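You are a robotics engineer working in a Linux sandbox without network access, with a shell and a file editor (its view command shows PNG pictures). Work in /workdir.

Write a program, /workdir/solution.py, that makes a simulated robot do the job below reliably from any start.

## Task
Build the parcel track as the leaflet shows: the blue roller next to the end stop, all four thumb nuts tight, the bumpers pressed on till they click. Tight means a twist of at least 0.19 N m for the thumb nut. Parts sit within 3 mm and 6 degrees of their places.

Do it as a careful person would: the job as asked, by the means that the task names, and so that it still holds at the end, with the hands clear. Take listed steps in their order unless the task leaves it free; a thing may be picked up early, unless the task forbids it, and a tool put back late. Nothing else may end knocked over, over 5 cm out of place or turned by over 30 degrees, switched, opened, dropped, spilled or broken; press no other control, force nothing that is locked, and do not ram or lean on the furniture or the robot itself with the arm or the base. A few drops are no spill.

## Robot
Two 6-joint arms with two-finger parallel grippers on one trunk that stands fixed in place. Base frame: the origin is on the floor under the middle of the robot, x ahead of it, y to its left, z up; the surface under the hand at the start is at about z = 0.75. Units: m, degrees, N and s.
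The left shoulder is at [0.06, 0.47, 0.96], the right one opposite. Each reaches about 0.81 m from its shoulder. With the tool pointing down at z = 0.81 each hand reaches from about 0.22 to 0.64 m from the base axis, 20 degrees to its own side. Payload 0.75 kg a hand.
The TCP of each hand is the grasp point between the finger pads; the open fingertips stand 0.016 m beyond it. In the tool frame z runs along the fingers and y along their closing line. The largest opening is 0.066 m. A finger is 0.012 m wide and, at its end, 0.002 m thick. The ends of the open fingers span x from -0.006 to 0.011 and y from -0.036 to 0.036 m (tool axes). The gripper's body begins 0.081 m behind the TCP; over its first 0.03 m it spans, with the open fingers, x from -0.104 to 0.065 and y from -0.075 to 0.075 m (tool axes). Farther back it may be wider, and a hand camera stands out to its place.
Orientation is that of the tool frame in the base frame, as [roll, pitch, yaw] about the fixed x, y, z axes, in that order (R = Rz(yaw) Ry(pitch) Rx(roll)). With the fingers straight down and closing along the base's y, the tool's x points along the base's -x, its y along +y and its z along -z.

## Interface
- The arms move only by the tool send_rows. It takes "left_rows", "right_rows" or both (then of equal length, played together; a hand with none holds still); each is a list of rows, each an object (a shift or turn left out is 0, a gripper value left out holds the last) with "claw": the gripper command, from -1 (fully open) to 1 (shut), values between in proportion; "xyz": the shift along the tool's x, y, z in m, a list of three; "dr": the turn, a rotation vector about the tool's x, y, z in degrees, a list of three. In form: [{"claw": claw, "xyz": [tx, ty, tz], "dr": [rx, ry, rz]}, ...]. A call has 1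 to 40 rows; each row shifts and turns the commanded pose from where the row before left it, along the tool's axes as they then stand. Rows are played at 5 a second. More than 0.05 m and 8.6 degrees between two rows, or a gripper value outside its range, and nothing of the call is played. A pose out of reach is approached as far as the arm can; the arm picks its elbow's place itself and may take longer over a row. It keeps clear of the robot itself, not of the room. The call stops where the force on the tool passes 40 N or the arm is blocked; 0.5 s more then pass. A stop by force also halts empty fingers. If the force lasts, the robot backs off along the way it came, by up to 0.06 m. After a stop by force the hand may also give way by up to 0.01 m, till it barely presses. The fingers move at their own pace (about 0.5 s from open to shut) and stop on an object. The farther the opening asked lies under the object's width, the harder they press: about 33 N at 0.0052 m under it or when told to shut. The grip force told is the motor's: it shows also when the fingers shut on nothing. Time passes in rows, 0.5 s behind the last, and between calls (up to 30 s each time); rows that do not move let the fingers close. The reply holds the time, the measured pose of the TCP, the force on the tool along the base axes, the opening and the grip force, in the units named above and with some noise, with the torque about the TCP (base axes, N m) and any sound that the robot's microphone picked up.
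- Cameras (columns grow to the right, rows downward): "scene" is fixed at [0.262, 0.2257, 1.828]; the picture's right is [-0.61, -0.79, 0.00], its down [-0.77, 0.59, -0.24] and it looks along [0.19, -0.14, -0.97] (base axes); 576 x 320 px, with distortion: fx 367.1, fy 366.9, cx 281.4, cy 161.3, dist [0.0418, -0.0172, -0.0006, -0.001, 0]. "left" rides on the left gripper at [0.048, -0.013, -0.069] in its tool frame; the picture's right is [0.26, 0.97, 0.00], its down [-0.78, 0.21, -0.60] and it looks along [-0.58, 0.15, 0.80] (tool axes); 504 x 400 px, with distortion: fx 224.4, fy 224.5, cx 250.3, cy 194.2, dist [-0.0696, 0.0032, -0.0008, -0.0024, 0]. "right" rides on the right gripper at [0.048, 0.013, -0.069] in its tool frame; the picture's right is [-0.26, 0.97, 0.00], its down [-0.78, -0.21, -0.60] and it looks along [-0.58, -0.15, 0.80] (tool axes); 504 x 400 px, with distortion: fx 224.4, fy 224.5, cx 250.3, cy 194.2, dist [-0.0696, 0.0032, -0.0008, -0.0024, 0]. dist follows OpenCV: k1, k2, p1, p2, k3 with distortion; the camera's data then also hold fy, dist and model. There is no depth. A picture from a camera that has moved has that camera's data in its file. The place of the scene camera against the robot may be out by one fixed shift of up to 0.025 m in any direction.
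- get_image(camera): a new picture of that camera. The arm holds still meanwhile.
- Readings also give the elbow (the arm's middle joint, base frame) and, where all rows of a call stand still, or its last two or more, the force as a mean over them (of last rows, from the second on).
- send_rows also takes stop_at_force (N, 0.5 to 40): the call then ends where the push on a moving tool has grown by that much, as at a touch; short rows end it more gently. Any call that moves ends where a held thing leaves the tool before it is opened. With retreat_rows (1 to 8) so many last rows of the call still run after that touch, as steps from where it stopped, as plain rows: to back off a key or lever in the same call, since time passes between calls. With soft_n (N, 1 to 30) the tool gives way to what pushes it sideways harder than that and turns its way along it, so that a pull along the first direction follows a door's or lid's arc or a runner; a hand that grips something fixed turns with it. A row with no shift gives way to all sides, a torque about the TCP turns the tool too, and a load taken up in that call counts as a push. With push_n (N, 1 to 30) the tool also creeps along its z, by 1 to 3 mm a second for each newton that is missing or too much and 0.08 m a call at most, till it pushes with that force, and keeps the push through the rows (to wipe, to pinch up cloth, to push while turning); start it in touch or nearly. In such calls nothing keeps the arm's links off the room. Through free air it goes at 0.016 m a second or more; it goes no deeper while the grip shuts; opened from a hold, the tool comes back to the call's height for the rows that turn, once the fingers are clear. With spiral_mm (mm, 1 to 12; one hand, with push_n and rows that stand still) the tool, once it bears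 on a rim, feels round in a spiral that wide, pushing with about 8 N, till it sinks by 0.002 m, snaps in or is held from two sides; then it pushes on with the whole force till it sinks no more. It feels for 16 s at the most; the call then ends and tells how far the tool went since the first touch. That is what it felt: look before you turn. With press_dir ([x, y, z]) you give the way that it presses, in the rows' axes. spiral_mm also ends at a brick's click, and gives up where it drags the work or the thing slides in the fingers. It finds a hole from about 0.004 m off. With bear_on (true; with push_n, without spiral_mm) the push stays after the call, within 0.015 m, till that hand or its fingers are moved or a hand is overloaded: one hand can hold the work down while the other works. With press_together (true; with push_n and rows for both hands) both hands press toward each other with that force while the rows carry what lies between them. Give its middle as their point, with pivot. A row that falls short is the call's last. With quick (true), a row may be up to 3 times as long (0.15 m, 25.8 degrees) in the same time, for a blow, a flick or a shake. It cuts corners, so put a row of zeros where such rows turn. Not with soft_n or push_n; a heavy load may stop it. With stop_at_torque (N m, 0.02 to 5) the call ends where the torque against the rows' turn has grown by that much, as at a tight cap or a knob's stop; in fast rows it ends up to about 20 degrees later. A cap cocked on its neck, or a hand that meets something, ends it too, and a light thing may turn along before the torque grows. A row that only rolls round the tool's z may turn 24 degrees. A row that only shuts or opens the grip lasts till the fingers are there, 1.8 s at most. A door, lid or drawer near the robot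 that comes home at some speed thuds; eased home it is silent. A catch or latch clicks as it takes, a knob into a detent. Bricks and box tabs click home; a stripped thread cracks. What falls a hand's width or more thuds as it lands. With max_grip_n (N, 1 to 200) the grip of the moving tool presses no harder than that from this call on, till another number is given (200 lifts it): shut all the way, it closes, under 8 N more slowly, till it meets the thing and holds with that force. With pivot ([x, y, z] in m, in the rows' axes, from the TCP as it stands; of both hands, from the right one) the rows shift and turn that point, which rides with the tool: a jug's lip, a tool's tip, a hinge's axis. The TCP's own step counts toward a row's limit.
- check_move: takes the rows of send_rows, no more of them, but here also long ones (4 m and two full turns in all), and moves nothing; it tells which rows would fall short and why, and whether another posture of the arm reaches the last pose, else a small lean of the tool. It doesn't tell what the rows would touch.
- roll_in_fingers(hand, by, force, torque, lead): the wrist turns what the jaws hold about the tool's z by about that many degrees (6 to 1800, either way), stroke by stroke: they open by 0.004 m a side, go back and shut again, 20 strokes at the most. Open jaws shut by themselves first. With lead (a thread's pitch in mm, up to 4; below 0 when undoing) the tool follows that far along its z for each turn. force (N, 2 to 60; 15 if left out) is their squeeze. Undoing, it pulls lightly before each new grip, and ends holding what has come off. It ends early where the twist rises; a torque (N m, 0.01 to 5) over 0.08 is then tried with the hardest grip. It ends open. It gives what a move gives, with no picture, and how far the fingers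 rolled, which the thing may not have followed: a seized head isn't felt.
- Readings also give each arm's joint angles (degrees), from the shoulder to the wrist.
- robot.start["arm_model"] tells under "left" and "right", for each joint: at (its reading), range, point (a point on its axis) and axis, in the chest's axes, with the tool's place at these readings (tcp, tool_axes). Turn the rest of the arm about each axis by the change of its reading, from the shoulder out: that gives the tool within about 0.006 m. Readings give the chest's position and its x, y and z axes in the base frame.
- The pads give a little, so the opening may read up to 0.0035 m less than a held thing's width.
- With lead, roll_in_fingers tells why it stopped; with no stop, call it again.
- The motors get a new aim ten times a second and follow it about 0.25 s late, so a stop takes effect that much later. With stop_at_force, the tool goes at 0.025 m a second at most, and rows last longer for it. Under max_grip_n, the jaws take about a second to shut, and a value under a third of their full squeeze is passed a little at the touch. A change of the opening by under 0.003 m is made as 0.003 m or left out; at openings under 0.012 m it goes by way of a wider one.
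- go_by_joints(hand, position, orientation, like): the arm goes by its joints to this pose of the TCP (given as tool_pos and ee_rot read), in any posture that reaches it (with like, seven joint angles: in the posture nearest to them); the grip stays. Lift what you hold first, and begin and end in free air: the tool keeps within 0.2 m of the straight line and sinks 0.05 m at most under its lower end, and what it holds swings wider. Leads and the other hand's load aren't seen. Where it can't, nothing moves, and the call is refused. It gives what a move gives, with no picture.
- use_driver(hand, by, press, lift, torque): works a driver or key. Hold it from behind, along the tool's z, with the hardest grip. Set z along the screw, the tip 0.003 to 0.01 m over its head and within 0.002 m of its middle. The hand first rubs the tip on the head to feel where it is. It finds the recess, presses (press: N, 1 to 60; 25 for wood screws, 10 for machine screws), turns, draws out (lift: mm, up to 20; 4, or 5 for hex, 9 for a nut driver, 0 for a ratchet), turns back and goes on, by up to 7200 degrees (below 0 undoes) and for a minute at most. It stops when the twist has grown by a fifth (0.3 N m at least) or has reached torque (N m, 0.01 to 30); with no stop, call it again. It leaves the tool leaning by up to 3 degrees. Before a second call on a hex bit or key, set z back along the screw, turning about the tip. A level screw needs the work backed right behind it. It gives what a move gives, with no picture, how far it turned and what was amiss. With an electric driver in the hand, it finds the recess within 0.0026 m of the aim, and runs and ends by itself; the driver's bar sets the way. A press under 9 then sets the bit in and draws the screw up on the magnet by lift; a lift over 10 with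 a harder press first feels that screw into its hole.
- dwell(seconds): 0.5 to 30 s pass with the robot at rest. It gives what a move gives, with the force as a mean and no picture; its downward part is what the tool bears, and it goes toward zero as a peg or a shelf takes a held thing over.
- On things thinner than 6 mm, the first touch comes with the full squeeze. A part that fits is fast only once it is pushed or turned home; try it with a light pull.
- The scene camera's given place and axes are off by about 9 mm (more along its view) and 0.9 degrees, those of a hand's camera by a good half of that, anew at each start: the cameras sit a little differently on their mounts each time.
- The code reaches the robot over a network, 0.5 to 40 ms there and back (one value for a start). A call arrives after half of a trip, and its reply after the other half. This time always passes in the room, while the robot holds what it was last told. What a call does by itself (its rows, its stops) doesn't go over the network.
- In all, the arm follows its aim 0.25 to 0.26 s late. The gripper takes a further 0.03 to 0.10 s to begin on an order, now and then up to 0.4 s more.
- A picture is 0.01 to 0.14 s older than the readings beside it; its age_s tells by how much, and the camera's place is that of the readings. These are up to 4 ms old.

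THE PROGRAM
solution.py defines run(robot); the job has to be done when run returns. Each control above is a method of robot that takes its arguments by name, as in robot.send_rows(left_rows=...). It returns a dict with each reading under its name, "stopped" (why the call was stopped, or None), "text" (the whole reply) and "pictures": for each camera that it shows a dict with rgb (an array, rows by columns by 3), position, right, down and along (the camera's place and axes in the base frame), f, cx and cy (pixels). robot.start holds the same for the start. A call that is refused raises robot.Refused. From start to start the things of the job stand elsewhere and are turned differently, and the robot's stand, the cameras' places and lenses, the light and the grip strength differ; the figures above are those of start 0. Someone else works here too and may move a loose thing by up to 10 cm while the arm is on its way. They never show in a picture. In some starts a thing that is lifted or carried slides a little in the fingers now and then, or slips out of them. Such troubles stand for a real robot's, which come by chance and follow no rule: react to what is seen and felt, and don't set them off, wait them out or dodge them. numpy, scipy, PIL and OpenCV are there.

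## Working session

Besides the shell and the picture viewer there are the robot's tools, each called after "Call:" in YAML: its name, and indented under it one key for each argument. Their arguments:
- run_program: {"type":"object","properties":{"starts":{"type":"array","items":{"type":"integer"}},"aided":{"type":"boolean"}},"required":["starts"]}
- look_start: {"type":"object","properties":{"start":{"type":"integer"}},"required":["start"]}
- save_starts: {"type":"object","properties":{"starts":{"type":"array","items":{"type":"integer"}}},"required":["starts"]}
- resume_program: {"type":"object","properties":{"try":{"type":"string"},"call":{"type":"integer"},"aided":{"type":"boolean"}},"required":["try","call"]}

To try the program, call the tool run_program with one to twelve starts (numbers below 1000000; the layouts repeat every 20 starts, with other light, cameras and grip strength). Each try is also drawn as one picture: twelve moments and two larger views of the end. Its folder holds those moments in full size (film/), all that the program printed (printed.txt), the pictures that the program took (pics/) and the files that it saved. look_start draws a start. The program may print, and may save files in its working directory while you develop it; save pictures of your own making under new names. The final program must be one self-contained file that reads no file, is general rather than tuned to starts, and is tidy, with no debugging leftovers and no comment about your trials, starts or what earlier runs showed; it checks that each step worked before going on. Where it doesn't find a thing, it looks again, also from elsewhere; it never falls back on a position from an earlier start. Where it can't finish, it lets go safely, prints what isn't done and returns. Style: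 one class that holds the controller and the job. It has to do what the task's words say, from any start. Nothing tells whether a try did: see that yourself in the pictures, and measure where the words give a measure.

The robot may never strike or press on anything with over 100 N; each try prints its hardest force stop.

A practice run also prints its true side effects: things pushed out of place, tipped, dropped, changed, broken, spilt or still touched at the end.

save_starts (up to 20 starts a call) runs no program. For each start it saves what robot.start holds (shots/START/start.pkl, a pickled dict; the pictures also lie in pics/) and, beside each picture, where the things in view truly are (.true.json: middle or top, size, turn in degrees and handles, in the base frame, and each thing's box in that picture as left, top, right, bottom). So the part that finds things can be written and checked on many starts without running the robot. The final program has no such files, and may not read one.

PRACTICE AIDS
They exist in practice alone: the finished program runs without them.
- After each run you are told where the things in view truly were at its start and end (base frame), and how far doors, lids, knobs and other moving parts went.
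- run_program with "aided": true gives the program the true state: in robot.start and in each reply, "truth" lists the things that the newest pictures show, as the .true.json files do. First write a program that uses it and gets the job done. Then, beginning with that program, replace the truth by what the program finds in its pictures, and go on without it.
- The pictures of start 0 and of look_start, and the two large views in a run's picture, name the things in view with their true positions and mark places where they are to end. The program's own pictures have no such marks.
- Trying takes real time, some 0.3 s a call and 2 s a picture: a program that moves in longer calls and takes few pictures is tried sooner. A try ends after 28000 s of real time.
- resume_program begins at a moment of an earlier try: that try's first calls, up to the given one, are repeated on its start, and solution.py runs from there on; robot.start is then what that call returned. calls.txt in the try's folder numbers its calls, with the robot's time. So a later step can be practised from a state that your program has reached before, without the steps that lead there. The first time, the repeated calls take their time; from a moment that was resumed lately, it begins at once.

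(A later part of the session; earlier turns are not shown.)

```bash
cd /workdir && ls && wc -l src/*.py && cat mk.sh && cat src/a_geom.py src/b_arm.py
```

```text
ba.py
crop.py
dev.py
dev2.py
dev3.py
e1.py
e10.py
e11.py
e12.py
e2.py
e3.py
e4.py
e5.py
e6.py
e7.py
e8.py
e9.py
ed.py
fake.py
geo.py
lg.sh
lib0.py
mk.sh
mont.py
p1.py
p2.py
p3.py
p4.py
p5.py
pics
runs
shots
sm.py
solution.py
src
src_bak1
start0
t1.py
t10.py
t11.py
t12.py
t13.py
t14.py
t15.py
t16.py
t17.py
t2.py
t20.py
t21.py
t22.py
t23.py
t24.py
t25.py
t26.py
t27.py
t28.py
t29.py
t3.py
t30.py
t31.py
t32.py
t33.py
t34.py
t35.py
t36.py
t37.py
t38.py
t39.py
t4.py
t40.py
t41.py
t42.py
t43.py
t5.py
t6.py
t7.py
t8.py
t9.py
v
   80 src/a_geom.py
   97 src/b_arm.py
  342 src/c_vision.py
  109 src/d_parts.py
  400 src/e_core.py
  381 src/f_job.py
  144 src/g_nuts.py
   89 src/g_zflow.py
   96 src/x_dev.py
 1738 total
#!/bin/bash
# mk.sh experiment.py [checkpoint.pkl]
cd /workdir; cat src/a_geom.py src/c_vision.py src/b_arm.py src/d_parts.py src/e_core.py src/f_job.py src/g_*.py src/x_dev.py $1 > solution.py 2>/dev/null
[ -n "$2" ] && python3 -c "
import base64,zlib,pickle,sys
b=open('$2','rb').read();print('\nSTATE=%r'%base64.b64encode(zlib.compress(b)).decode());print('resume at call',pickle.loads(b)['calls'],file=sys.stderr)" >> solution.py
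python3 -c "import ast;ast.parse(open('solution.py').read())"
import itertools

import cv2
import numpy as np
from scipy.linalg import block_diag
from scipy.spatial import ConvexHull
from scipy.spatial.transform import Rotation

EX, EY, EZ = np.eye(3)


# ---------------------------------------------------------------- rigid motions

def cheapest(option):
    return option[0]


def unit(v):
    return np.asarray(v, float) / np.linalg.norm(v)


def turn(axis, degrees):
    return Rotation.from_rotvec(unit(axis) * np.radians(degrees)).as_matrix()


def pose(position=(0, 0, 0), rotation=None):
    T = np.eye(4)
    T[:3, 3] = position
    if rotation is not None:
        T[:3, :3] = rotation
    return T


def inverse(T):
    return pose(-T[:3, :3].T @ T[:3, 3], T[:3, :3].T)


def carry(T, points):
    return np.asarray(points, float) @ T[:3, :3].T + T[:3, 3]


def rotvec(R):
    return Rotation.from_matrix(R).as_rotvec()


def motion(twist, centre=(0, 0, 0)):
    """The motion that turns by twist[3:] (rad) about centre and then shifts by twist[:3]."""
    R = Rotation.from_rotvec(twist[3:]).as_matrix()
    return pose(twist[:3] + np.asarray(centre) - R @ np.asarray(centre), R)


def difference(A, B):
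    """The twist about B's origin that takes pose B to pose A."""
    return np.r_[A[:3, 3] - B[:3, 3], rotvec(A[:3, :3] @ B[:3, :3].T)]


def lever(arm):
    """Maps a twist about one point to the same twist about a point that lies arm away."""
    L = np.eye(6)
    L[:3, 3:] = np.cross(np.eye(3), arm).T
    return L


def raised(T, height):
    return pose((0, 0, height)) @ T


def beside(attempt):
    """Small level shifts that wind outward from no shift at all."""
    return 0.0006 * np.sqrt(attempt) * np.array([np.cos(2.4 * attempt), np.sin(2.4 * attempt)])


def spread(mm, degrees, axes=np.eye(3)):
    """Covariance of a twist from its standard deviations along and about the given axes."""
    C = np.zeros((6, 6))
    C[:3, :3] = axes @ np.diag((np.ones(3) * mm / 1000) ** 2) @ axes.T
    C[3:, 3:] = axes @ np.diag(np.radians(np.ones(3) * degrees) ** 2) @ axes.T
    return C


# ---------------------------------------------------------------- arm

HANDS = ("left", "right")
SIDE = {"left": 1, "right": -1}
SENSE = {"left": np.array([-1, 1, 1, -1, 1, -1]), "right": np.ones(6)}
UPPER_ARM, FOREARM, WRIST = np.array([0.05955, 0, 0.3]), 0.3, 0.1998
REACH, STRAIGHTEST = 0.6015, np.radians(25.2)
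DOWN = np.diag([-1.0, 1.0, -1.0])
JOINT_RANGE = np.radians([[-100, -60, 14, -150, 6, -168], [100, 68, 160, 150, 120, 168]])
STIFFNESS = np.array([100, 265, 227, 20, 40, 15.0])
DEAD_ZONE = np.radians([0.03, 0.03, 0.05, 0.1, 0.07, 0.15])


def other(hand):
    return HANDS[hand == HANDS[0]]


def shoulder(hand):
    return pose((0.06, 0.47 * SIDE[hand], 0.96))


def about_y(angle):
    c, s = np.cos(angle), np.sin(angle)
    return np.array([[c, 0, s], [0, 1, 0], [-s, 0, c]])


def about_z(angle):
    c, s = np.cos(angle), np.sin(angle)
    return np.array([[c, -s, 0], [s, c, 0], [0, 0, 1]])


def chain(q):
    """The tool's pose from the shoulder, and the twist that each joint gives it."""
    upper = about_z(q[0]) @ about_y(q[1])
    fore = upper @ about_y(q[2]) @ about_z(q[3])
    tool = fore @ about_y(q[4]) @ about_z(q[5])
    elbow = upper @ UPPER_ARM
    wrist = elbow + FOREARM * fore[:, 2]
    tip = wrist + WRIST * tool[:, 2]
    axes = np.array([EZ, upper[:, 1], upper[:, 1], fore[:, 2], fore[:, 1], tool[:, 2]])
    levers = np.array([tip, tip, tip - elbow, tip - wrist, tip - wrist, tip - wrist])
    return pose(tip, tool), np.vstack([np.cross(axes, levers).T, axes.T])


def joints_for(T):
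    """Joint angles for a tool pose given from the shoulder, elbow up; None where it is out of reach."""
    w = T[:3, 3] - WRIST * T[:3, 2]
    upper, crook = np.linalg.norm(UPPER_ARM), np.arctan2(UPPER_ARM[0], UPPER_ARM[2])
    cosine = (w @ w - upper ** 2 - FOREARM ** 2) / (2 * upper * FOREARM)
    if w @ w > REACH ** 2 or cosine < -1:
        return None
    bend = np.arccos(cosine)
    waist = np.arctan2(w[1], w[0])
    lift = np.arctan2(np.hypot(w[0], w[1]), w[2]) - np.arctan2(FOREARM * np.sin(bend), upper + FOREARM * cosine)
    M = (about_z(waist) @ about_y(lift + bend)).T @ T[:3, :3]
    return np.array([waist, lift - crook, bend + crook, np.arctan2(M[1, 2], M[0, 2]),
                     np.arccos(np.clip(M[2, 2], -1, 1)), np.arctan2(M[2, 1], -M[2, 0])])


def friction_band(q):
    """How far each joint rests from its command after it has risen (first row) and fallen (second row)."""
    load = -chain(q)[1][2]
    return np.radians([(-0.11, -0.4, -0.3, -0.15, -0.13, -0.12) + load * (0, 1.45, 1.5, 4.5, 1.5, 0),
                       (0.14, 0.15, 0.0, 0.08, 0.12, 0.1) + load * (0, 3.5, 2.6, 4.5, 1.5, 0)])


def finger(side, opening):
    """One finger in the tool's frame; only the sharp outline near its tip counts as edges."""
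    def placed(mm):
        return np.array(mm, float) / 1000 * (1, side, 1) + (0, side * opening / 2, 0)

    heel, toe, back = (-2.2, 0, 16), (7.1, 0, 16), (7.1, 3.1, 16)
    wedge = polyhedron(placed([heel, toe, back, (-2.2, 2, 16), (-25.5, 6.35, -50), (-25.5, 18, -50),
                               (15.65, 20.3, -25), (15.65, 5, -25), (12, 7, -50), (12, 24, -50)]), "robot", edges=False)
    lines = [placed(line) for line in ((heel, (-16.2, 3.8, -23.6)), (heel, toe), (back, (13.9, 16.9, -16.8)))]
    wedge["points"] = np.vstack([np.linspace(a, b, n)[1:-1] for (a, b), n in zip(lines, (42, 14, 42))])
    wedge["tangents"] = np.vstack([[unit(b - a)] * n for (a, b), n in zip(lines, (40, 12, 40))])
    section = ((15.65, -25), (21.5, -42), (24, -50), (21, -58), (12, -85), (-24, -85), (-28, -58), (-25.5, -50))
    root = polyhedron(placed([(x, y, z) for x, z in section for y in (2 - z / 11, 20.3 if z > -30 else 27)]),
                      "robot", edges=False)
    return [wedge, root]


def palm(hand):
    """Finger rail, motor housing, the block on its back, and the hand camera on its bracket, in the tool's frame."""
    y = -13 * SIDE[hand]
    spans = [((-32, 28), (-75, 75), (-115, -81)), ((-36, 32), (-40, 40), (-200, -115)),
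             ((-104, -36), (-27, 27), (-135, -81)), ((26, 52), (y - 6, y + 6), (-94, -78))]
    R = turn(EZ, -15 * SIDE[hand]) @ turn(EY, -37)
    camera = (48, y, -69) + np.array(list(itertools.product((-9, 9), (-9, 9), (-18, -0.5)))) @ R.T
    return ([box(*(np.array(span) / 1000), "robot", edges=False) for span in spans]
            + [polyhedron(camera / 1000, "robot", edges=False)])


FINGER_SKIN, PALM_SKIN = skin(finger(1, 0), 0.0035), {hand: skin(palm(hand), 0.008) for hand in HANDS}
```

```bash
cd /workdir && cat src/c_vision.py src/d_parts.py
```

```text
# ---------------------------------------------------------------- shapes

def polyhedron(corners, paint, edges=True, step=0.003):
    """A convex solid: its planes, and points with directions along its edges."""
    corners = np.asarray(corners, float)
    planes = np.unique(np.round(ConvexHull(corners).equations, 7) + 0.0, axis=0)
    on = np.abs(corners @ planes[:, :3].T + planes[:, 3]) < 1e-6
    points, tangents = [np.zeros((0, 3))], [np.zeros((0, 3))]
    for i, j in itertools.combinations(range(len(corners)), 2):
        if edges and (on[i] & on[j]).sum() >= 2:
            span = corners[j] - corners[i]
            n = max(1, round(np.linalg.norm(span) / step))
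            points.append(corners[i] + np.outer((np.arange(n) + 0.5) / n, span))
            tangents.append(np.tile(unit(span), (n, 1)))
    return dict(planes=planes, tube=None, paint=paint, points=np.vstack(points), tangents=np.vstack(tangents),
                hull=corners)


def box(xs, ys, zs, paint, **options):
    return polyhedron(list(itertools.product(xs, ys, zs)), paint, **options)


def cylinder(a, b, radius, paint, rims=(0, 1), sides=True, step=0.003):
    """A round solid from a to b. Its side outline depends on the view and is made in outline()."""
    a, b = np.asarray(a, float), np.asarray(b, float)
    axis = unit(b - a)
    u = unit(np.cross(axis, EX if abs(axis[0]) < 0.9 else EY))
    angles = np.linspace(0, 2 * np.pi, max(14, round(2 * np.pi * radius / step)), endpoint=False)
    ring = np.outer(np.cos(angles), u) + np.outer(np.sin(angles), np.cross(axis, u))
    n = max(2, round(np.linalg.norm(b - a) / step)) if sides else 0
    return dict(planes=np.array([np.r_[-axis, axis @ a], np.r_[axis, -axis @ b]]), tube=(a, axis, radius),
                paint=paint, spine=a + np.outer((np.arange(n) + 0.5) / max(n, 1), b - a),
                points=np.vstack([np.zeros((0, 3))] + [(a, b)[k] + radius * ring for k in rims]),
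                tangents=np.vstack([np.zeros((0, 3))] + [np.cross(axis, ring) for _ in rims]),
                hull=np.vstack([a + 1.03 * radius * ring, b + 1.03 * radius * ring]))


def skin(solids, step):
    """Points all over the surfaces of some solids."""
    points = []
    for s in solids:
        for a, b, c in s["hull"][ConvexHull(s["hull"]).simplices]:
            n = int(max(np.linalg.norm(b - a), np.linalg.norm(c - a)) / step) + 2
            u, v = (w.reshape(-1, 1) for w in np.meshgrid(*[np.linspace(0, 1, n)] * 2))
            points.append(a + u * (b - a + v * (c - b)))
    points = np.vstack(points)
    points = points[np.unique(np.round(points / step), axis=0, return_index=True)[1]]
    return np.vstack([points] + [s["hull"] for s in solids])


def gap(solids, points):
    """Roughly the least distance from any of the points to some flat-faced solids."""
    return min((points @ s["planes"][:, :3].T + s["planes"][:, 3]).max(1).min() for s in solids)


def outline(solids, eye):
    """Points and directions of all edges that may show from eye (in the solids' own frame)."""
    points, tangents = [s["points"] for s in solids], [s["tangents"] for s in solids]
    for s in solids:
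        if s["tube"] is not None and len(s["spine"]):
            a, axis, radius = s["tube"]
            out = eye - a - axis * ((eye - a) @ axis)
            cosine = min(1.0, radius / np.linalg.norm(out))
            for side in (-1, 1):
                offset = cosine * unit(out) + side * np.sqrt(1 - cosine ** 2) * np.cross(axis, unit(out))
                points.append(s["spine"] + radius * offset)
                tangents.append(np.tile(axis, (len(s["spine"]), 1)))
    return np.vstack(points), np.vstack(tangents)


def cast(things, eye, rays):
    """Distance, expected colour and shininess of what each ray meets first among things = [(solids, pose)]."""
    depth, shiny = np.full(len(rays), np.inf), np.zeros(len(rays), bool)
    colour = np.full((len(rays), 3), np.nan)
    for solids, T in things:
        o, v = carry(inverse(T), eye), rays @ T[:3, :3]
        for s in solids:
            slope, gap = v @ s["planes"][:, :3].T, s["planes"][:, :3] @ o + s["planes"][:, 3]
            t = -gap / np.where(np.abs(slope) < 1e-12, 1e-12, slope)
            entries = np.where(slope <= -1e-12, t, -np.inf)
            near, far = entries.max(1), np.where(slope > -1e-12, t, np.inf).min(1)
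            side = np.zeros(len(rays), bool)
            if s["tube"] is not None:
                a, axis, radius = s["tube"]
                w, f = o - a - axis * ((o - a) @ axis), v - np.outer(v @ axis, axis)
                A, B = (f * f).sum(1) + 1e-12, f @ w
                root = B * B - A * (w @ w - radius ** 2)
                first = (-B - np.sqrt(np.abs(root))) / A
                side = first > near
                near = np.maximum(near, first)
                far = np.where(root > 0, np.minimum(far, (-B + np.sqrt(np.abs(root))) / A), -np.inf)
            hit = np.flatnonzero((near < far) & (near > 0) & (near < depth))
            if not len(hit):
                continue
            normal = s["planes"][entries[hit].argmax(1), :3]
            if s["tube"] is not None:
                normal = np.where(side[hit, None], (w + f[hit] * near[hit, None]) / radius, normal)
            top, flank = np.array(PAINT[s["paint"]], float)
            depth[hit], shiny[hit] = near[hit], s["paint"] == "chrome"
            colour[hit] = flank + np.maximum(normal @ T[2, :3], 0)[:, None] ** 2 * (top - flank)
            if s["paint"] == "chrome":
                colour[hit] += 230 * ((normal * f[hit]).sum(1) / np.sqrt(A[hit]))[:, None] ** 12
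    return depth, colour, shiny


# ---------------------------------------------------------------- pictures

def make_view(picture):
    """A picture with its lens, its given pose and its brightness-normalised colour gradients."""
    u, _, v = np.linalg.svd(np.array([picture["right"], picture["down"], picture["along"]], float).T)
    rgb = np.asarray(picture["rgb"], np.float32)
    light = cv2.GaussianBlur(rgb.mean(2), (0, 0), 3.0)[..., None] + 0.12 * rgb.mean()
    fine, coarse = ([cv2.Sobel(cv2.GaussianBlur(rgb, (0, 0), blur), cv2.CV_32F, *d, ksize=3, scale=gain / 8) / light
                     for d in ((1, 0), (0, 1))] for blur, gain in ((0.8, 1), (3.0, 1.5)))
    return dict(rgb=rgb, fine=fine, coarse=coarse, given=pose(picture["position"], u @ v),
                focal=np.array([picture["f"], picture.get("fy", picture["f"])], float),
                centre=np.array([picture["cx"], picture["cy"]], float),
                dist=np.array(picture.get("dist", [0] * 5), float))


def project(view, Q):
    """Pixels of points given in the camera's frame; points far outside the view land far outside the picture."""
    k1, k2, p1, p2, k3 = view["dist"].tolist()
    z = np.maximum(Q[..., 2], 1e-4)
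    x, y = Q[..., 0] / z, Q[..., 1] / z
    r2 = np.minimum(x * x + y * y, 2.6)
    k = 1 + r2 * (k1 + r2 * (k2 + r2 * k3))
    bent = np.stack([x * k + 2 * p1 * x * y + p2 * (r2 + 2 * x * x),
                     y * k + p1 * (r2 + 2 * y * y) + 2 * p2 * x * y], -1)
    return bent * view["focal"] + view["centre"]


def sight(view, pixels):
    """Unit rays in the camera's frame through the given pixels."""
    pixels = np.asarray(pixels, float)
    Q = np.concatenate([(pixels - view["centre"]) / view["focal"], np.ones(pixels.shape[:-1] + (1,))], -1)
    for _ in range(12):
        Q[..., :2] += (pixels - project(view, Q)) / view["focal"]
    return Q / np.linalg.norm(Q, axis=-1, keepdims=True)


def sample(image, pixels):
    pixels = np.clip(pixels, -9, 2000).astype(np.float32)
    return cv2.remap(image, pixels[..., 0], pixels[..., 1], cv2.INTER_LINEAR)


def within(view, pixels, margin=3):
    size = np.array(view["rgb"].shape[1::-1])
    return ((pixels > margin) & (pixels < size - 1 - margin)).all(-1)


def expected_edges(view, camera, targets, others, limit=700):
    """Edge points of the targets that should show, with their normals in the picture and their colour steps."""
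    eye, to_camera = camera[:3, 3], inverse(camera)
    found = [(outline(solids, carry(inverse(T), eye)), T) for solids, T in targets]
    P = np.vstack([carry(T, o[0]) for o, T in found])
    along = np.vstack([o[1] @ T[:3, :3].T for o, T in found])
    uv = project(view, carry(to_camera, P))
    tangent = project(view, carry(to_camera, P + 1e-4 * along)) - uv
    length = np.linalg.norm(tangent, axis=1)
    distance = np.linalg.norm(P - eye, axis=1)
    keep = within(view, uv) & (length * distance > 0.2e-4 * view["focal"][0])
    if "blind" in view:
        keep &= sample(view["blind"], uv[None])[0] == 0 if len(uv) else keep
    P, uv, distance = P[keep], uv[keep], distance[keep]
    normal = tangent[keep] @ [[0, 1], [-1, 0]] / length[keep, None]
    keep = cast(targets + others, eye, (P - eye) / distance[:, None])[0] > distance - 0.0008
    P, uv, normal = P[keep], uv[keep], normal[keep]
    rays = sight(view, np.vstack([uv + 1.2 * normal, uv - 1.2 * normal])) @ camera[:3, :3].T
    _, colour, shiny = cast(targets + others, eye, rays)
    (ahead, behind), either = np.split(colour, 2), np.logical_xor(*np.split(shiny, 2))
    step = (ahead - behind) / (0.5 * (ahead + behind).mean(1, keepdims=True) + 12)
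    either &= ~(np.linalg.norm(step, axis=1) > 1.0)
    step[either] = 0.3
    size = np.nan_to_num(np.linalg.norm(step, axis=1))
    keep = np.flatnonzero((size > 0.3) & ~np.logical_and(*np.split(shiny, 2)))
    cells = np.c_[np.round(uv[keep] / 2.5), np.round(normal[keep] * 1.4)]
    keep = keep[np.sort(np.unique(cells, axis=0, return_index=True)[1])]
    keep = keep[np.linspace(0, len(keep) - 1, min(limit, len(keep))).astype(int)]
    return dict(P=P[keep], normal=normal[keep], step=step[keep] / size[keep, None], either=either[keep])


def response(view, edges, pixels, scale="fine"):
    """How strongly each edge's colour step shows at pixels (edges by candidates by 2)."""
    du, dv = (np.einsum("nkc,nc->nk", sample(g, pixels), edges["step"]) for g in view[scale])
    value = du * edges["normal"][:, :1] + dv * edges["normal"][:, 1:]
    value = np.where(edges["either"][:, None], 0.8 * np.abs(value), value)
    skew = np.abs(dv * edges["normal"][:, :1] - du * edges["normal"][:, 1:])
    if "blind" in view:
        value = value * (sample(view["blind"], pixels) == 0)
    return value, skew


def pixel_jacobian(view, camera, P, centre):
    to_camera = inverse(camera)
    uv = project(view, carry(to_camera, P))
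    moves = [np.tile(e, (len(P), 1)) for e in np.eye(3)] + [np.cross(e, P - centre) for e in np.eye(3)]
    return uv, np.stack([(project(view, carry(to_camera, P + 1e-5 * m)) - uv) / 1e-5 for m in moves], -1)


def align(view, camera, targets, others, centre, prior, tries=1500):
    """Move the targets as one body about centre till their edges lie on those of the picture.

    Returns the twist, the information that the picture gives on it, the share of the expected edges
    that were found, and their number."""
    rng = np.random.default_rng(0)
    values, vectors = np.linalg.eigh(prior)
    root = vectors * np.sqrt(np.maximum(values, 0))
    nothing = dict(twist=np.zeros(6), information=np.zeros((6, 6)), share=0.0, count=0)

    def linear(edges, z):
        twist = root @ z
        return pixel_jacobian(view, camera, carry(motion(twist, centre), edges["P"]), centre + twist[:3])

    def edges_at(z):
        """The edges to expect; those that alone pin down some direction count for more."""
        M = motion(root @ z, centre)
        edges = expected_edges(view, camera, [(s, M @ T) for s, T in targets], others)
        edges["P"] = carry(inverse(M), edges["P"])
        J = np.einsum("nd,ndk->nk", edges["normal"], linear(edges, z)[1]) @ root
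        leverage = (J @ np.linalg.inv(J.T @ J + 0.25 * len(J) * np.eye(6) + 1e-9 * np.eye(6)) * J).sum(1)
        edges["worth"] = 0.4 + 0.6 * np.minimum(leverage * len(J) / (leverage.sum() + 1e-9), 4)
        return edges

    def refine(edges, z, windows):
        for window in windows:
            uv, J = linear(edges, z)
            J = np.einsum("nd,ndk->nk", edges["normal"], J) @ root
            offsets = np.arange(-window - 1, window + 1.01, 0.5)
            value, skew = response(view, edges, uv[:, None] + offsets[None, :, None] * edges["normal"][:, None])
            before, middle, after = value[:, :-2], value[:, 1:-1], value[:, 2:]
            peak = (middle >= before) & (middle > after) & (middle > 0.025 + 1.2 * skew[:, 1:-1])
            merit = peak * np.sqrt(np.clip(middle, 0, 0.3)) * np.exp(-0.5 * (offsets[1:-1] / (0.7 * window)) ** 2)
            rows, k = np.arange(len(uv)), merit.argmax(1)
            a, b, c = before[rows, k], middle[rows, k], after[rows, k]
            miss = offsets[k + 1] + 0.25 * np.clip((a - c) / np.minimum(a - 2 * b + c, -1e-9), -1, 1)
            trust = (merit[rows, k] > 0) * np.clip(b / 0.1, 0, 1)
            dz = np.zeros(6)
            for _ in range(4):
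                left = miss - J @ dz
                weight = trust / (1 + (left / (0.25 * window)) ** 2) ** 2
                H = (J.T * weight) @ J / (0.4 * window) ** 2
                dz = np.linalg.solve(H + np.eye(6), (J.T * weight) @ miss / (0.4 * window) ** 2 - z)
            z = z + dz
        return z, weight, (trust > 0) & (np.abs(miss - J @ dz) < 1.0)

    edges = edges_at(np.zeros(6))
    if len(edges["P"]) < 8:
        return nothing
    few = {k: v[::1 + len(v) // 260] for k, v in edges.items()}
    J = linear(few, np.zeros(6))[1] @ root
    wander = np.sqrt((J ** 2).sum((1, 2)).mean())
    guesses = [np.zeros(6)]
    if wander > 1.5:
        Q = carry(inverse(camera), few["P"]).astype(np.float32)
        moves = (np.array([lever(arm)[:3] for arm in few["P"] - centre]) @ root).astype(np.float32)
        moves = np.einsum("dc,ndk->nkc", camera[:3, :3].astype(np.float32), moves)
        pool = np.vstack([np.zeros(6), 1.3 * rng.standard_normal((tries, 6))])
        for reach, narrowing in ((1, 0.35), (0.35, 0.18), (0.18, 0.08), (0.08, 0.04), (0, None)):
            if narrowing and reach * wander < 1:
                continue
            value, skew = response(view, few, project(view, Q[:, None] + pool.astype(np.float32) @ moves),
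                                   "coarse" if reach * wander > 4 else "fine")
            score = few["worth"] @ np.clip(value - 0.7 * skew, -0.02, 0.1) / 0.1 - (pool ** 2).sum(1)
            best = pool[np.argsort(-score)[:40]]
            if narrowing:
                pool = np.vstack([best, np.repeat(best, tries // 40, 0)
                                  + narrowing * rng.standard_normal((tries // 40 * 40, 6))])
        for z in best:
            if len(guesses) < 6 and all(np.sqrt(((J @ (z - g)) ** 2).sum(1).mean()) > 2 for g in guesses):
                guesses.append(z)
    fits = [refine(few, z, (5, 4, 3, 2.5, 2)) for z in guesses]
    z = max(fits, key=lambda f: f[1] @ few["worth"] - 0.5 * f[0] @ f[0])[0]
    for windows in ((3, 2.5, 2), (2, 2, 2)):
        edges = edges_at(z)
        if len(edges["P"]) < 8:
            return nothing
        z, weight, good = refine(edges, z, windows)
    uv, J = linear(edges, z)
    J = np.einsum("nd,ndk->nk", edges["normal"], J)
    information = (J.T * weight) @ J / (0.4 ** 2 * (1 + weight.sum() / 25))
    return dict(twist=root @ z, information=information, share=float(np.average(good, weights=edges["worth"])),
                count=int(good.sum()), pixels=uv, good=good, far=float(np.linalg.norm(z)))


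def tone(colours):
    """Colours as logarithmic brightness and two weightier hue differences."""
    r, g, b = np.moveaxis(np.log(np.asarray(colours, np.float32) + 8), -1, 0)
    return np.stack([(r + g + b) / 3, 1.6 * (r - g), 1.2 * (g - b)], -1).astype(np.float32)


def search(view, camera, solids, height, region, yaws, hidden=None, cell=0.002):
    """Look for a thing that lies on the mat, by comparing the picture's ground plan with rendered templates.

    region is ((x from, x to), (y from, y to)). Returns the grid's points with the best score and yaw at each."""
    radius = max(np.linalg.norm(s["hull"], axis=1).max() for s in solids) + 0.012
    xs, ys = (np.arange(a - radius, b + radius, cell) for a, b in region)
    grid = np.stack(np.meshgrid(xs, ys, [height], indexing="ij"), -1)[:, :, 0]
    pixels = project(view, carry(inverse(camera), grid))
    seen = within(view, pixels)
    if hidden is not None:
        seen &= sample(hidden, pixels) == 0

    def contrast(colours):
        ground = cv2.medianBlur(np.clip(colours, 0, 255).astype(np.uint8), 2 * round(0.05 / cell) + 1)
        return tone(colours) - tone(ground)

    plan = contrast(sample(view["rgb"], pixels)) * seen[..., None]
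    power = (plan ** 2).sum(-1)
    middle = np.r_[np.mean(region, axis=1), height]
    steps = np.arange(-round(radius / cell), round(radius / cell) + 1) * cell
    patch = np.stack(np.meshgrid(steps, steps, [0], indexing="ij"), -1)[:, :, 0]
    rays = (patch + middle - camera[:3, 3]).reshape(-1, 3)
    rays /= np.linalg.norm(rays, axis=1, keepdims=True)
    blur = max(0.6, 0.7 * np.linalg.norm(middle - camera[:3, 3]) / view["focal"][0] / cell)
    best, angle = np.zeros(seen.shape), np.zeros(seen.shape)

    def slide(image, kernel):
        return cv2.filter2D(image, -1, np.ascontiguousarray(kernel, np.float32), borderType=cv2.BORDER_CONSTANT)

    for yaw in yaws:
        colour = cast([(solids, pose(middle, turn(EZ, yaw)))], camera[:3, 3], rays)[1].reshape(patch.shape)
        body = ~np.isnan(colour[..., 0])
        colour[~body] = PAINT["mat"][0]
        template = cv2.GaussianBlur(colour, (0, 0), blur)
        template = contrast(template) if body.sum() * cell ** 2 > 0.02 else tone(template) - tone(PAINT["mat"][0])
        window = cv2.dilate(body.astype(np.float32), disc(round(0.007 / cell)))
        match = sum(slide(np.ascontiguousarray(plan[..., c]), template[..., c] * window) for c in range(3))
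        score = 2 * match / (slide(power, window) + ((template ** 2).sum(-1) * window).sum())
        angle[score > best] = yaw
        best = np.maximum(best, score)
    inside = np.all([(grid[..., k] >= a) & (grid[..., k] <= b) for k, (a, b) in enumerate(region)], axis=0)
    peaks = inside & (best > 0.25) & (best >= cv2.dilate(best, disc(3)))
    order = np.argsort(-best[peaks])[:60]
    return [(score, pose(point, turn(EZ, yaw)))
            for score, point, yaw in zip(best[peaks][order], grid[peaks][order], angle[peaks][order])]


def disc(radius):
    return cv2.getStructuringElement(cv2.MORPH_ELLIPSE, (2 * radius + 1, 2 * radius + 1))


# ---------------------------------------------------------------- the kit

# Colours of each material's top and flank in a picture whose mat is as bright as given here.
PAINT = dict(mat=((100, 114, 110), (73, 76, 73)), table=((150, 142, 105), (100, 95, 70)),
             wood=((140, 110, 70), (95, 75, 48)), robot=((35, 35, 35), (30, 30, 30)),
             rail=((145, 153, 156), (65, 72, 73)), floor=((69, 75, 78), (32, 37, 36)),
             chrome=((190, 192, 192), (135, 138, 138)),
             steel=((185, 190, 190), (135, 140, 140)), peg=((130, 136, 134), (93, 97, 95)),
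             black=((35, 38, 38), (35, 38, 38)), blue=((63, 107, 175), (38, 62, 100)),
             guide=((200, 170, 60), (125, 105, 35)), hole=((60, 50, 15), (60, 50, 15)),
             nut=((43, 45, 47), (36, 38, 40)), bore=((11, 12, 13), (11, 12, 13)),
             bumper=((194, 99, 45), (165, 84, 38)), stop=((155, 60, 51), (135, 50, 42)))

# The frame's origin is its middle at the height of the rails' tops; x runs across it and y along it.
MAT_TOP, RAIL_TOP = 0.758, 0.804
RAIL_X, STUD_Y, PEG_Y, STOP_Y = 0.076, 0.115, 0.184, -0.182
SLOT_Y = 0.046 * np.arange(3, -4, -1)
STUD_TOP, PEG_TOP, FLOOR, STOP_DEPTH = 0.0235, 0.017, -0.0365, 0.026

# Heights over its seat at which a nut meets the stud and its thread; the twist to be shown, with a margin.
NUT_ENTRY, THREAD, PITCH, TIGHT = 0.0095, 0.006, 0.001, 0.22


def frame_solids():
    bottom, groove = MAT_TOP - RAIL_TOP, -0.012
    solids = [box((-0.068, 0.068), (-0.2, 0.2), (bottom, FLOOR), "floor")]
    for x in (-RAIL_X, RAIL_X):
        xs = (x - 0.008, x + 0.008)
        sides = [[(0.2, groove), (0.2, 0)]]
        for y in SLOT_Y:
            sides += [[(y + s * 0.0047, groove), (y + s * 0.0047, -0.004), (y + s * 0.0063, 0)] for s in (1, -1)]
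        sides += [[(STOP_Y + s * 0.0036, groove), (STOP_Y + s * 0.0036, -0.003), (STOP_Y + s * 0.0055, 0)]
                  for s in (1, -1)] + [[(-0.2, groove), (-0.2, 0)]]
        solids += [polyhedron([(a, b, c) for a in xs for b, c in first + second], "rail")
                   for first, second in zip(sides[::2], sides[1::2])]
        solids += [box(xs, (-0.2, 0.2), (bottom, -STOP_DEPTH), "rail"),
                   box(xs, (STOP_Y + 0.0036, 0.2), (-STOP_DEPTH, groove), "rail"),
                   box(xs, (-0.2, STOP_Y - 0.0036), (-STOP_DEPTH, groove), "rail"),
                   box(np.sign(x) * np.array([0.0845, 0.087]), (STOP_Y - 0.012, STOP_Y + 0.012), (bottom, 0), "rail")]
        solids += [cylinder((x, y, 0), (x, y, STUD_TOP), 0.0025, "steel", step=0.0015) for y in (-STUD_Y, STUD_Y)]
        solids.append(cylinder((x, PEG_Y, 0), (x, PEG_Y, PEG_TOP), 0.0037, "peg", rims=(0,), step=0.0015))
    return solids


def bench_solids():
    """Mat, table and the ledge behind them, in the frame's axes."""
    top = MAT_TOP - RAIL_TOP
    return [box((-0.275, 0.124), (-0.44, 0.44), (top - 0.008, top), "mat", edges=False),
            box((-0.29, 0.6), (-0.8, 0.8), (top - 0.05, top - 0.008), "table", edges=False),
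            box((0.124, 0.133), (-0.44, 0.44), (top, top + 0.026), "wood", edges=False)]


def roller_solids(paint):
    return [cylinder((-0.064, 0, 0), (0.064, 0, 0), 0.013, paint, step=0.002),
            cylinder((-0.0655, 0, 0), (0.0655, 0, 0), 0.0098, "black", sides=False, step=0.001),
            cylinder((-0.0822, 0, 0), (0.0822, 0, 0), 0.0039, "chrome", step=0.0015)]


def bore(x, top, radius, paint):
    return cylinder((x, 0, top - 0.002), (x, 0, top + 0.00005), radius, paint, rims=(1,), sides=False, step=0.001)


# Each part has its origin in its middle, its length along x and its width, between the fingers, along y.
KINDS = dict(
    steel=dict(solids=roller_solids("chrome"), count=6, size=(0.166, 0.026, 0.026), spins=EX),
    blue=dict(solids=roller_solids("blue"), count=1, size=(0.166, 0.026, 0.026), spins=EX),
    stop=dict(solids=[box((-0.083, 0.083), (-0.003, 0.003), (-0.031, 0.031), "stop")],
              count=1, size=(0.166, 0.006, 0.062), spins=None),
    guide=dict(solids=[box((-0.155, 0.155), (-0.0075, 0.0075), (-0.007, 0.007), "guide")]
               + [bore(x, 0.007, 0.0037, "hole") for x in (-STUD_Y, STUD_Y)],
               count=2, size=(0.31, 0.015, 0.014), spins=None),
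    nut=dict(solids=[cylinder((0, 0, -0.003), (0, 0, 0.008), 0.0126, "nut", step=0.001),
                     cylinder((0, 0, -0.0035), (0, 0, 0.009), 0.0116, "nut", sides=False, step=0.001),
                     cylinder((0, 0, -0.009), (0, 0, -0.0035), 0.0055, "wood", rims=(0,), step=0.001),
                     bore(0, 0.009, 0.0032, "bore")],
             count=4, size=(0.025, 0.025, 0.018), spins=EZ),
    bumper=dict(solids=[cylinder((0, 0, -0.01), (0, 0, 0.008), 0.0139, "bumper", step=0.001),
                        cylinder((0, 0, -0.011), (0, 0, 0.01), 0.012, "bumper", sides=False, step=0.001),
                        cylinder((0, 0, 0.01), (0, 0, 0.011), 0.008, "bumper", rims=(1,), sides=False, step=0.001)],
                count=2, size=(0.028, 0.028, 0.022), spins=EZ))


def variants(kind, step=1.0):
    """Turns that leave a part looking the same and that a grasp may make use of."""
    if kind in ("nut", "bumper"):
        return [pose(rotation=turn(EZ, a)) for a in np.arange(0, 360, 10 * step)]
    rolls = np.arange(-36, 37, 4 * step) if kind in ("steel", "blue") else [0]
    return [pose(rotation=turn(EZ, a) @ turn(EX, b)) for a in (0, 180) for b in rolls]


def grasp(kind, lean, offset=0.0, roll=0.0):
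    """The tool's pose on a part: leaning along it, offset from its middle and rolled about its length."""
    height, depth, lowest = dict(steel=(0, 0.007, -0.008), blue=(0, 0.007, -0.008), stop=(0.021, 0.008, 0.011),
                                 guide=(0, 0.005, -0.0045), nut=(0.003, 0.007, -0.005),
                                 bumper=(0.002, 0.008, -0.006))[kind]
    if roll:
        depth, lowest = 0.008, -1
    R = turn(EY, -lean) @ DOWN
    T = pose((offset, 0, height) - R @ (0.0025, 0, 0.016 - depth), R)
    T[2, 3] += max(0, lowest - carry(T, [(-0.0022, 0, 0.016), (0.0071, 0, 0.016)])[:, 2].min())
    return pose(rotation=turn(EX, roll)) @ T


def level(T, kind):
    """The pose of a part that lies flat, with the heading and place that T has."""
    heading = np.arctan2(T[1, 0], T[0, 0]) if kind not in ("nut", "bumper") else 0.0
    return pose(T[:3, 3], about_z(heading))
```

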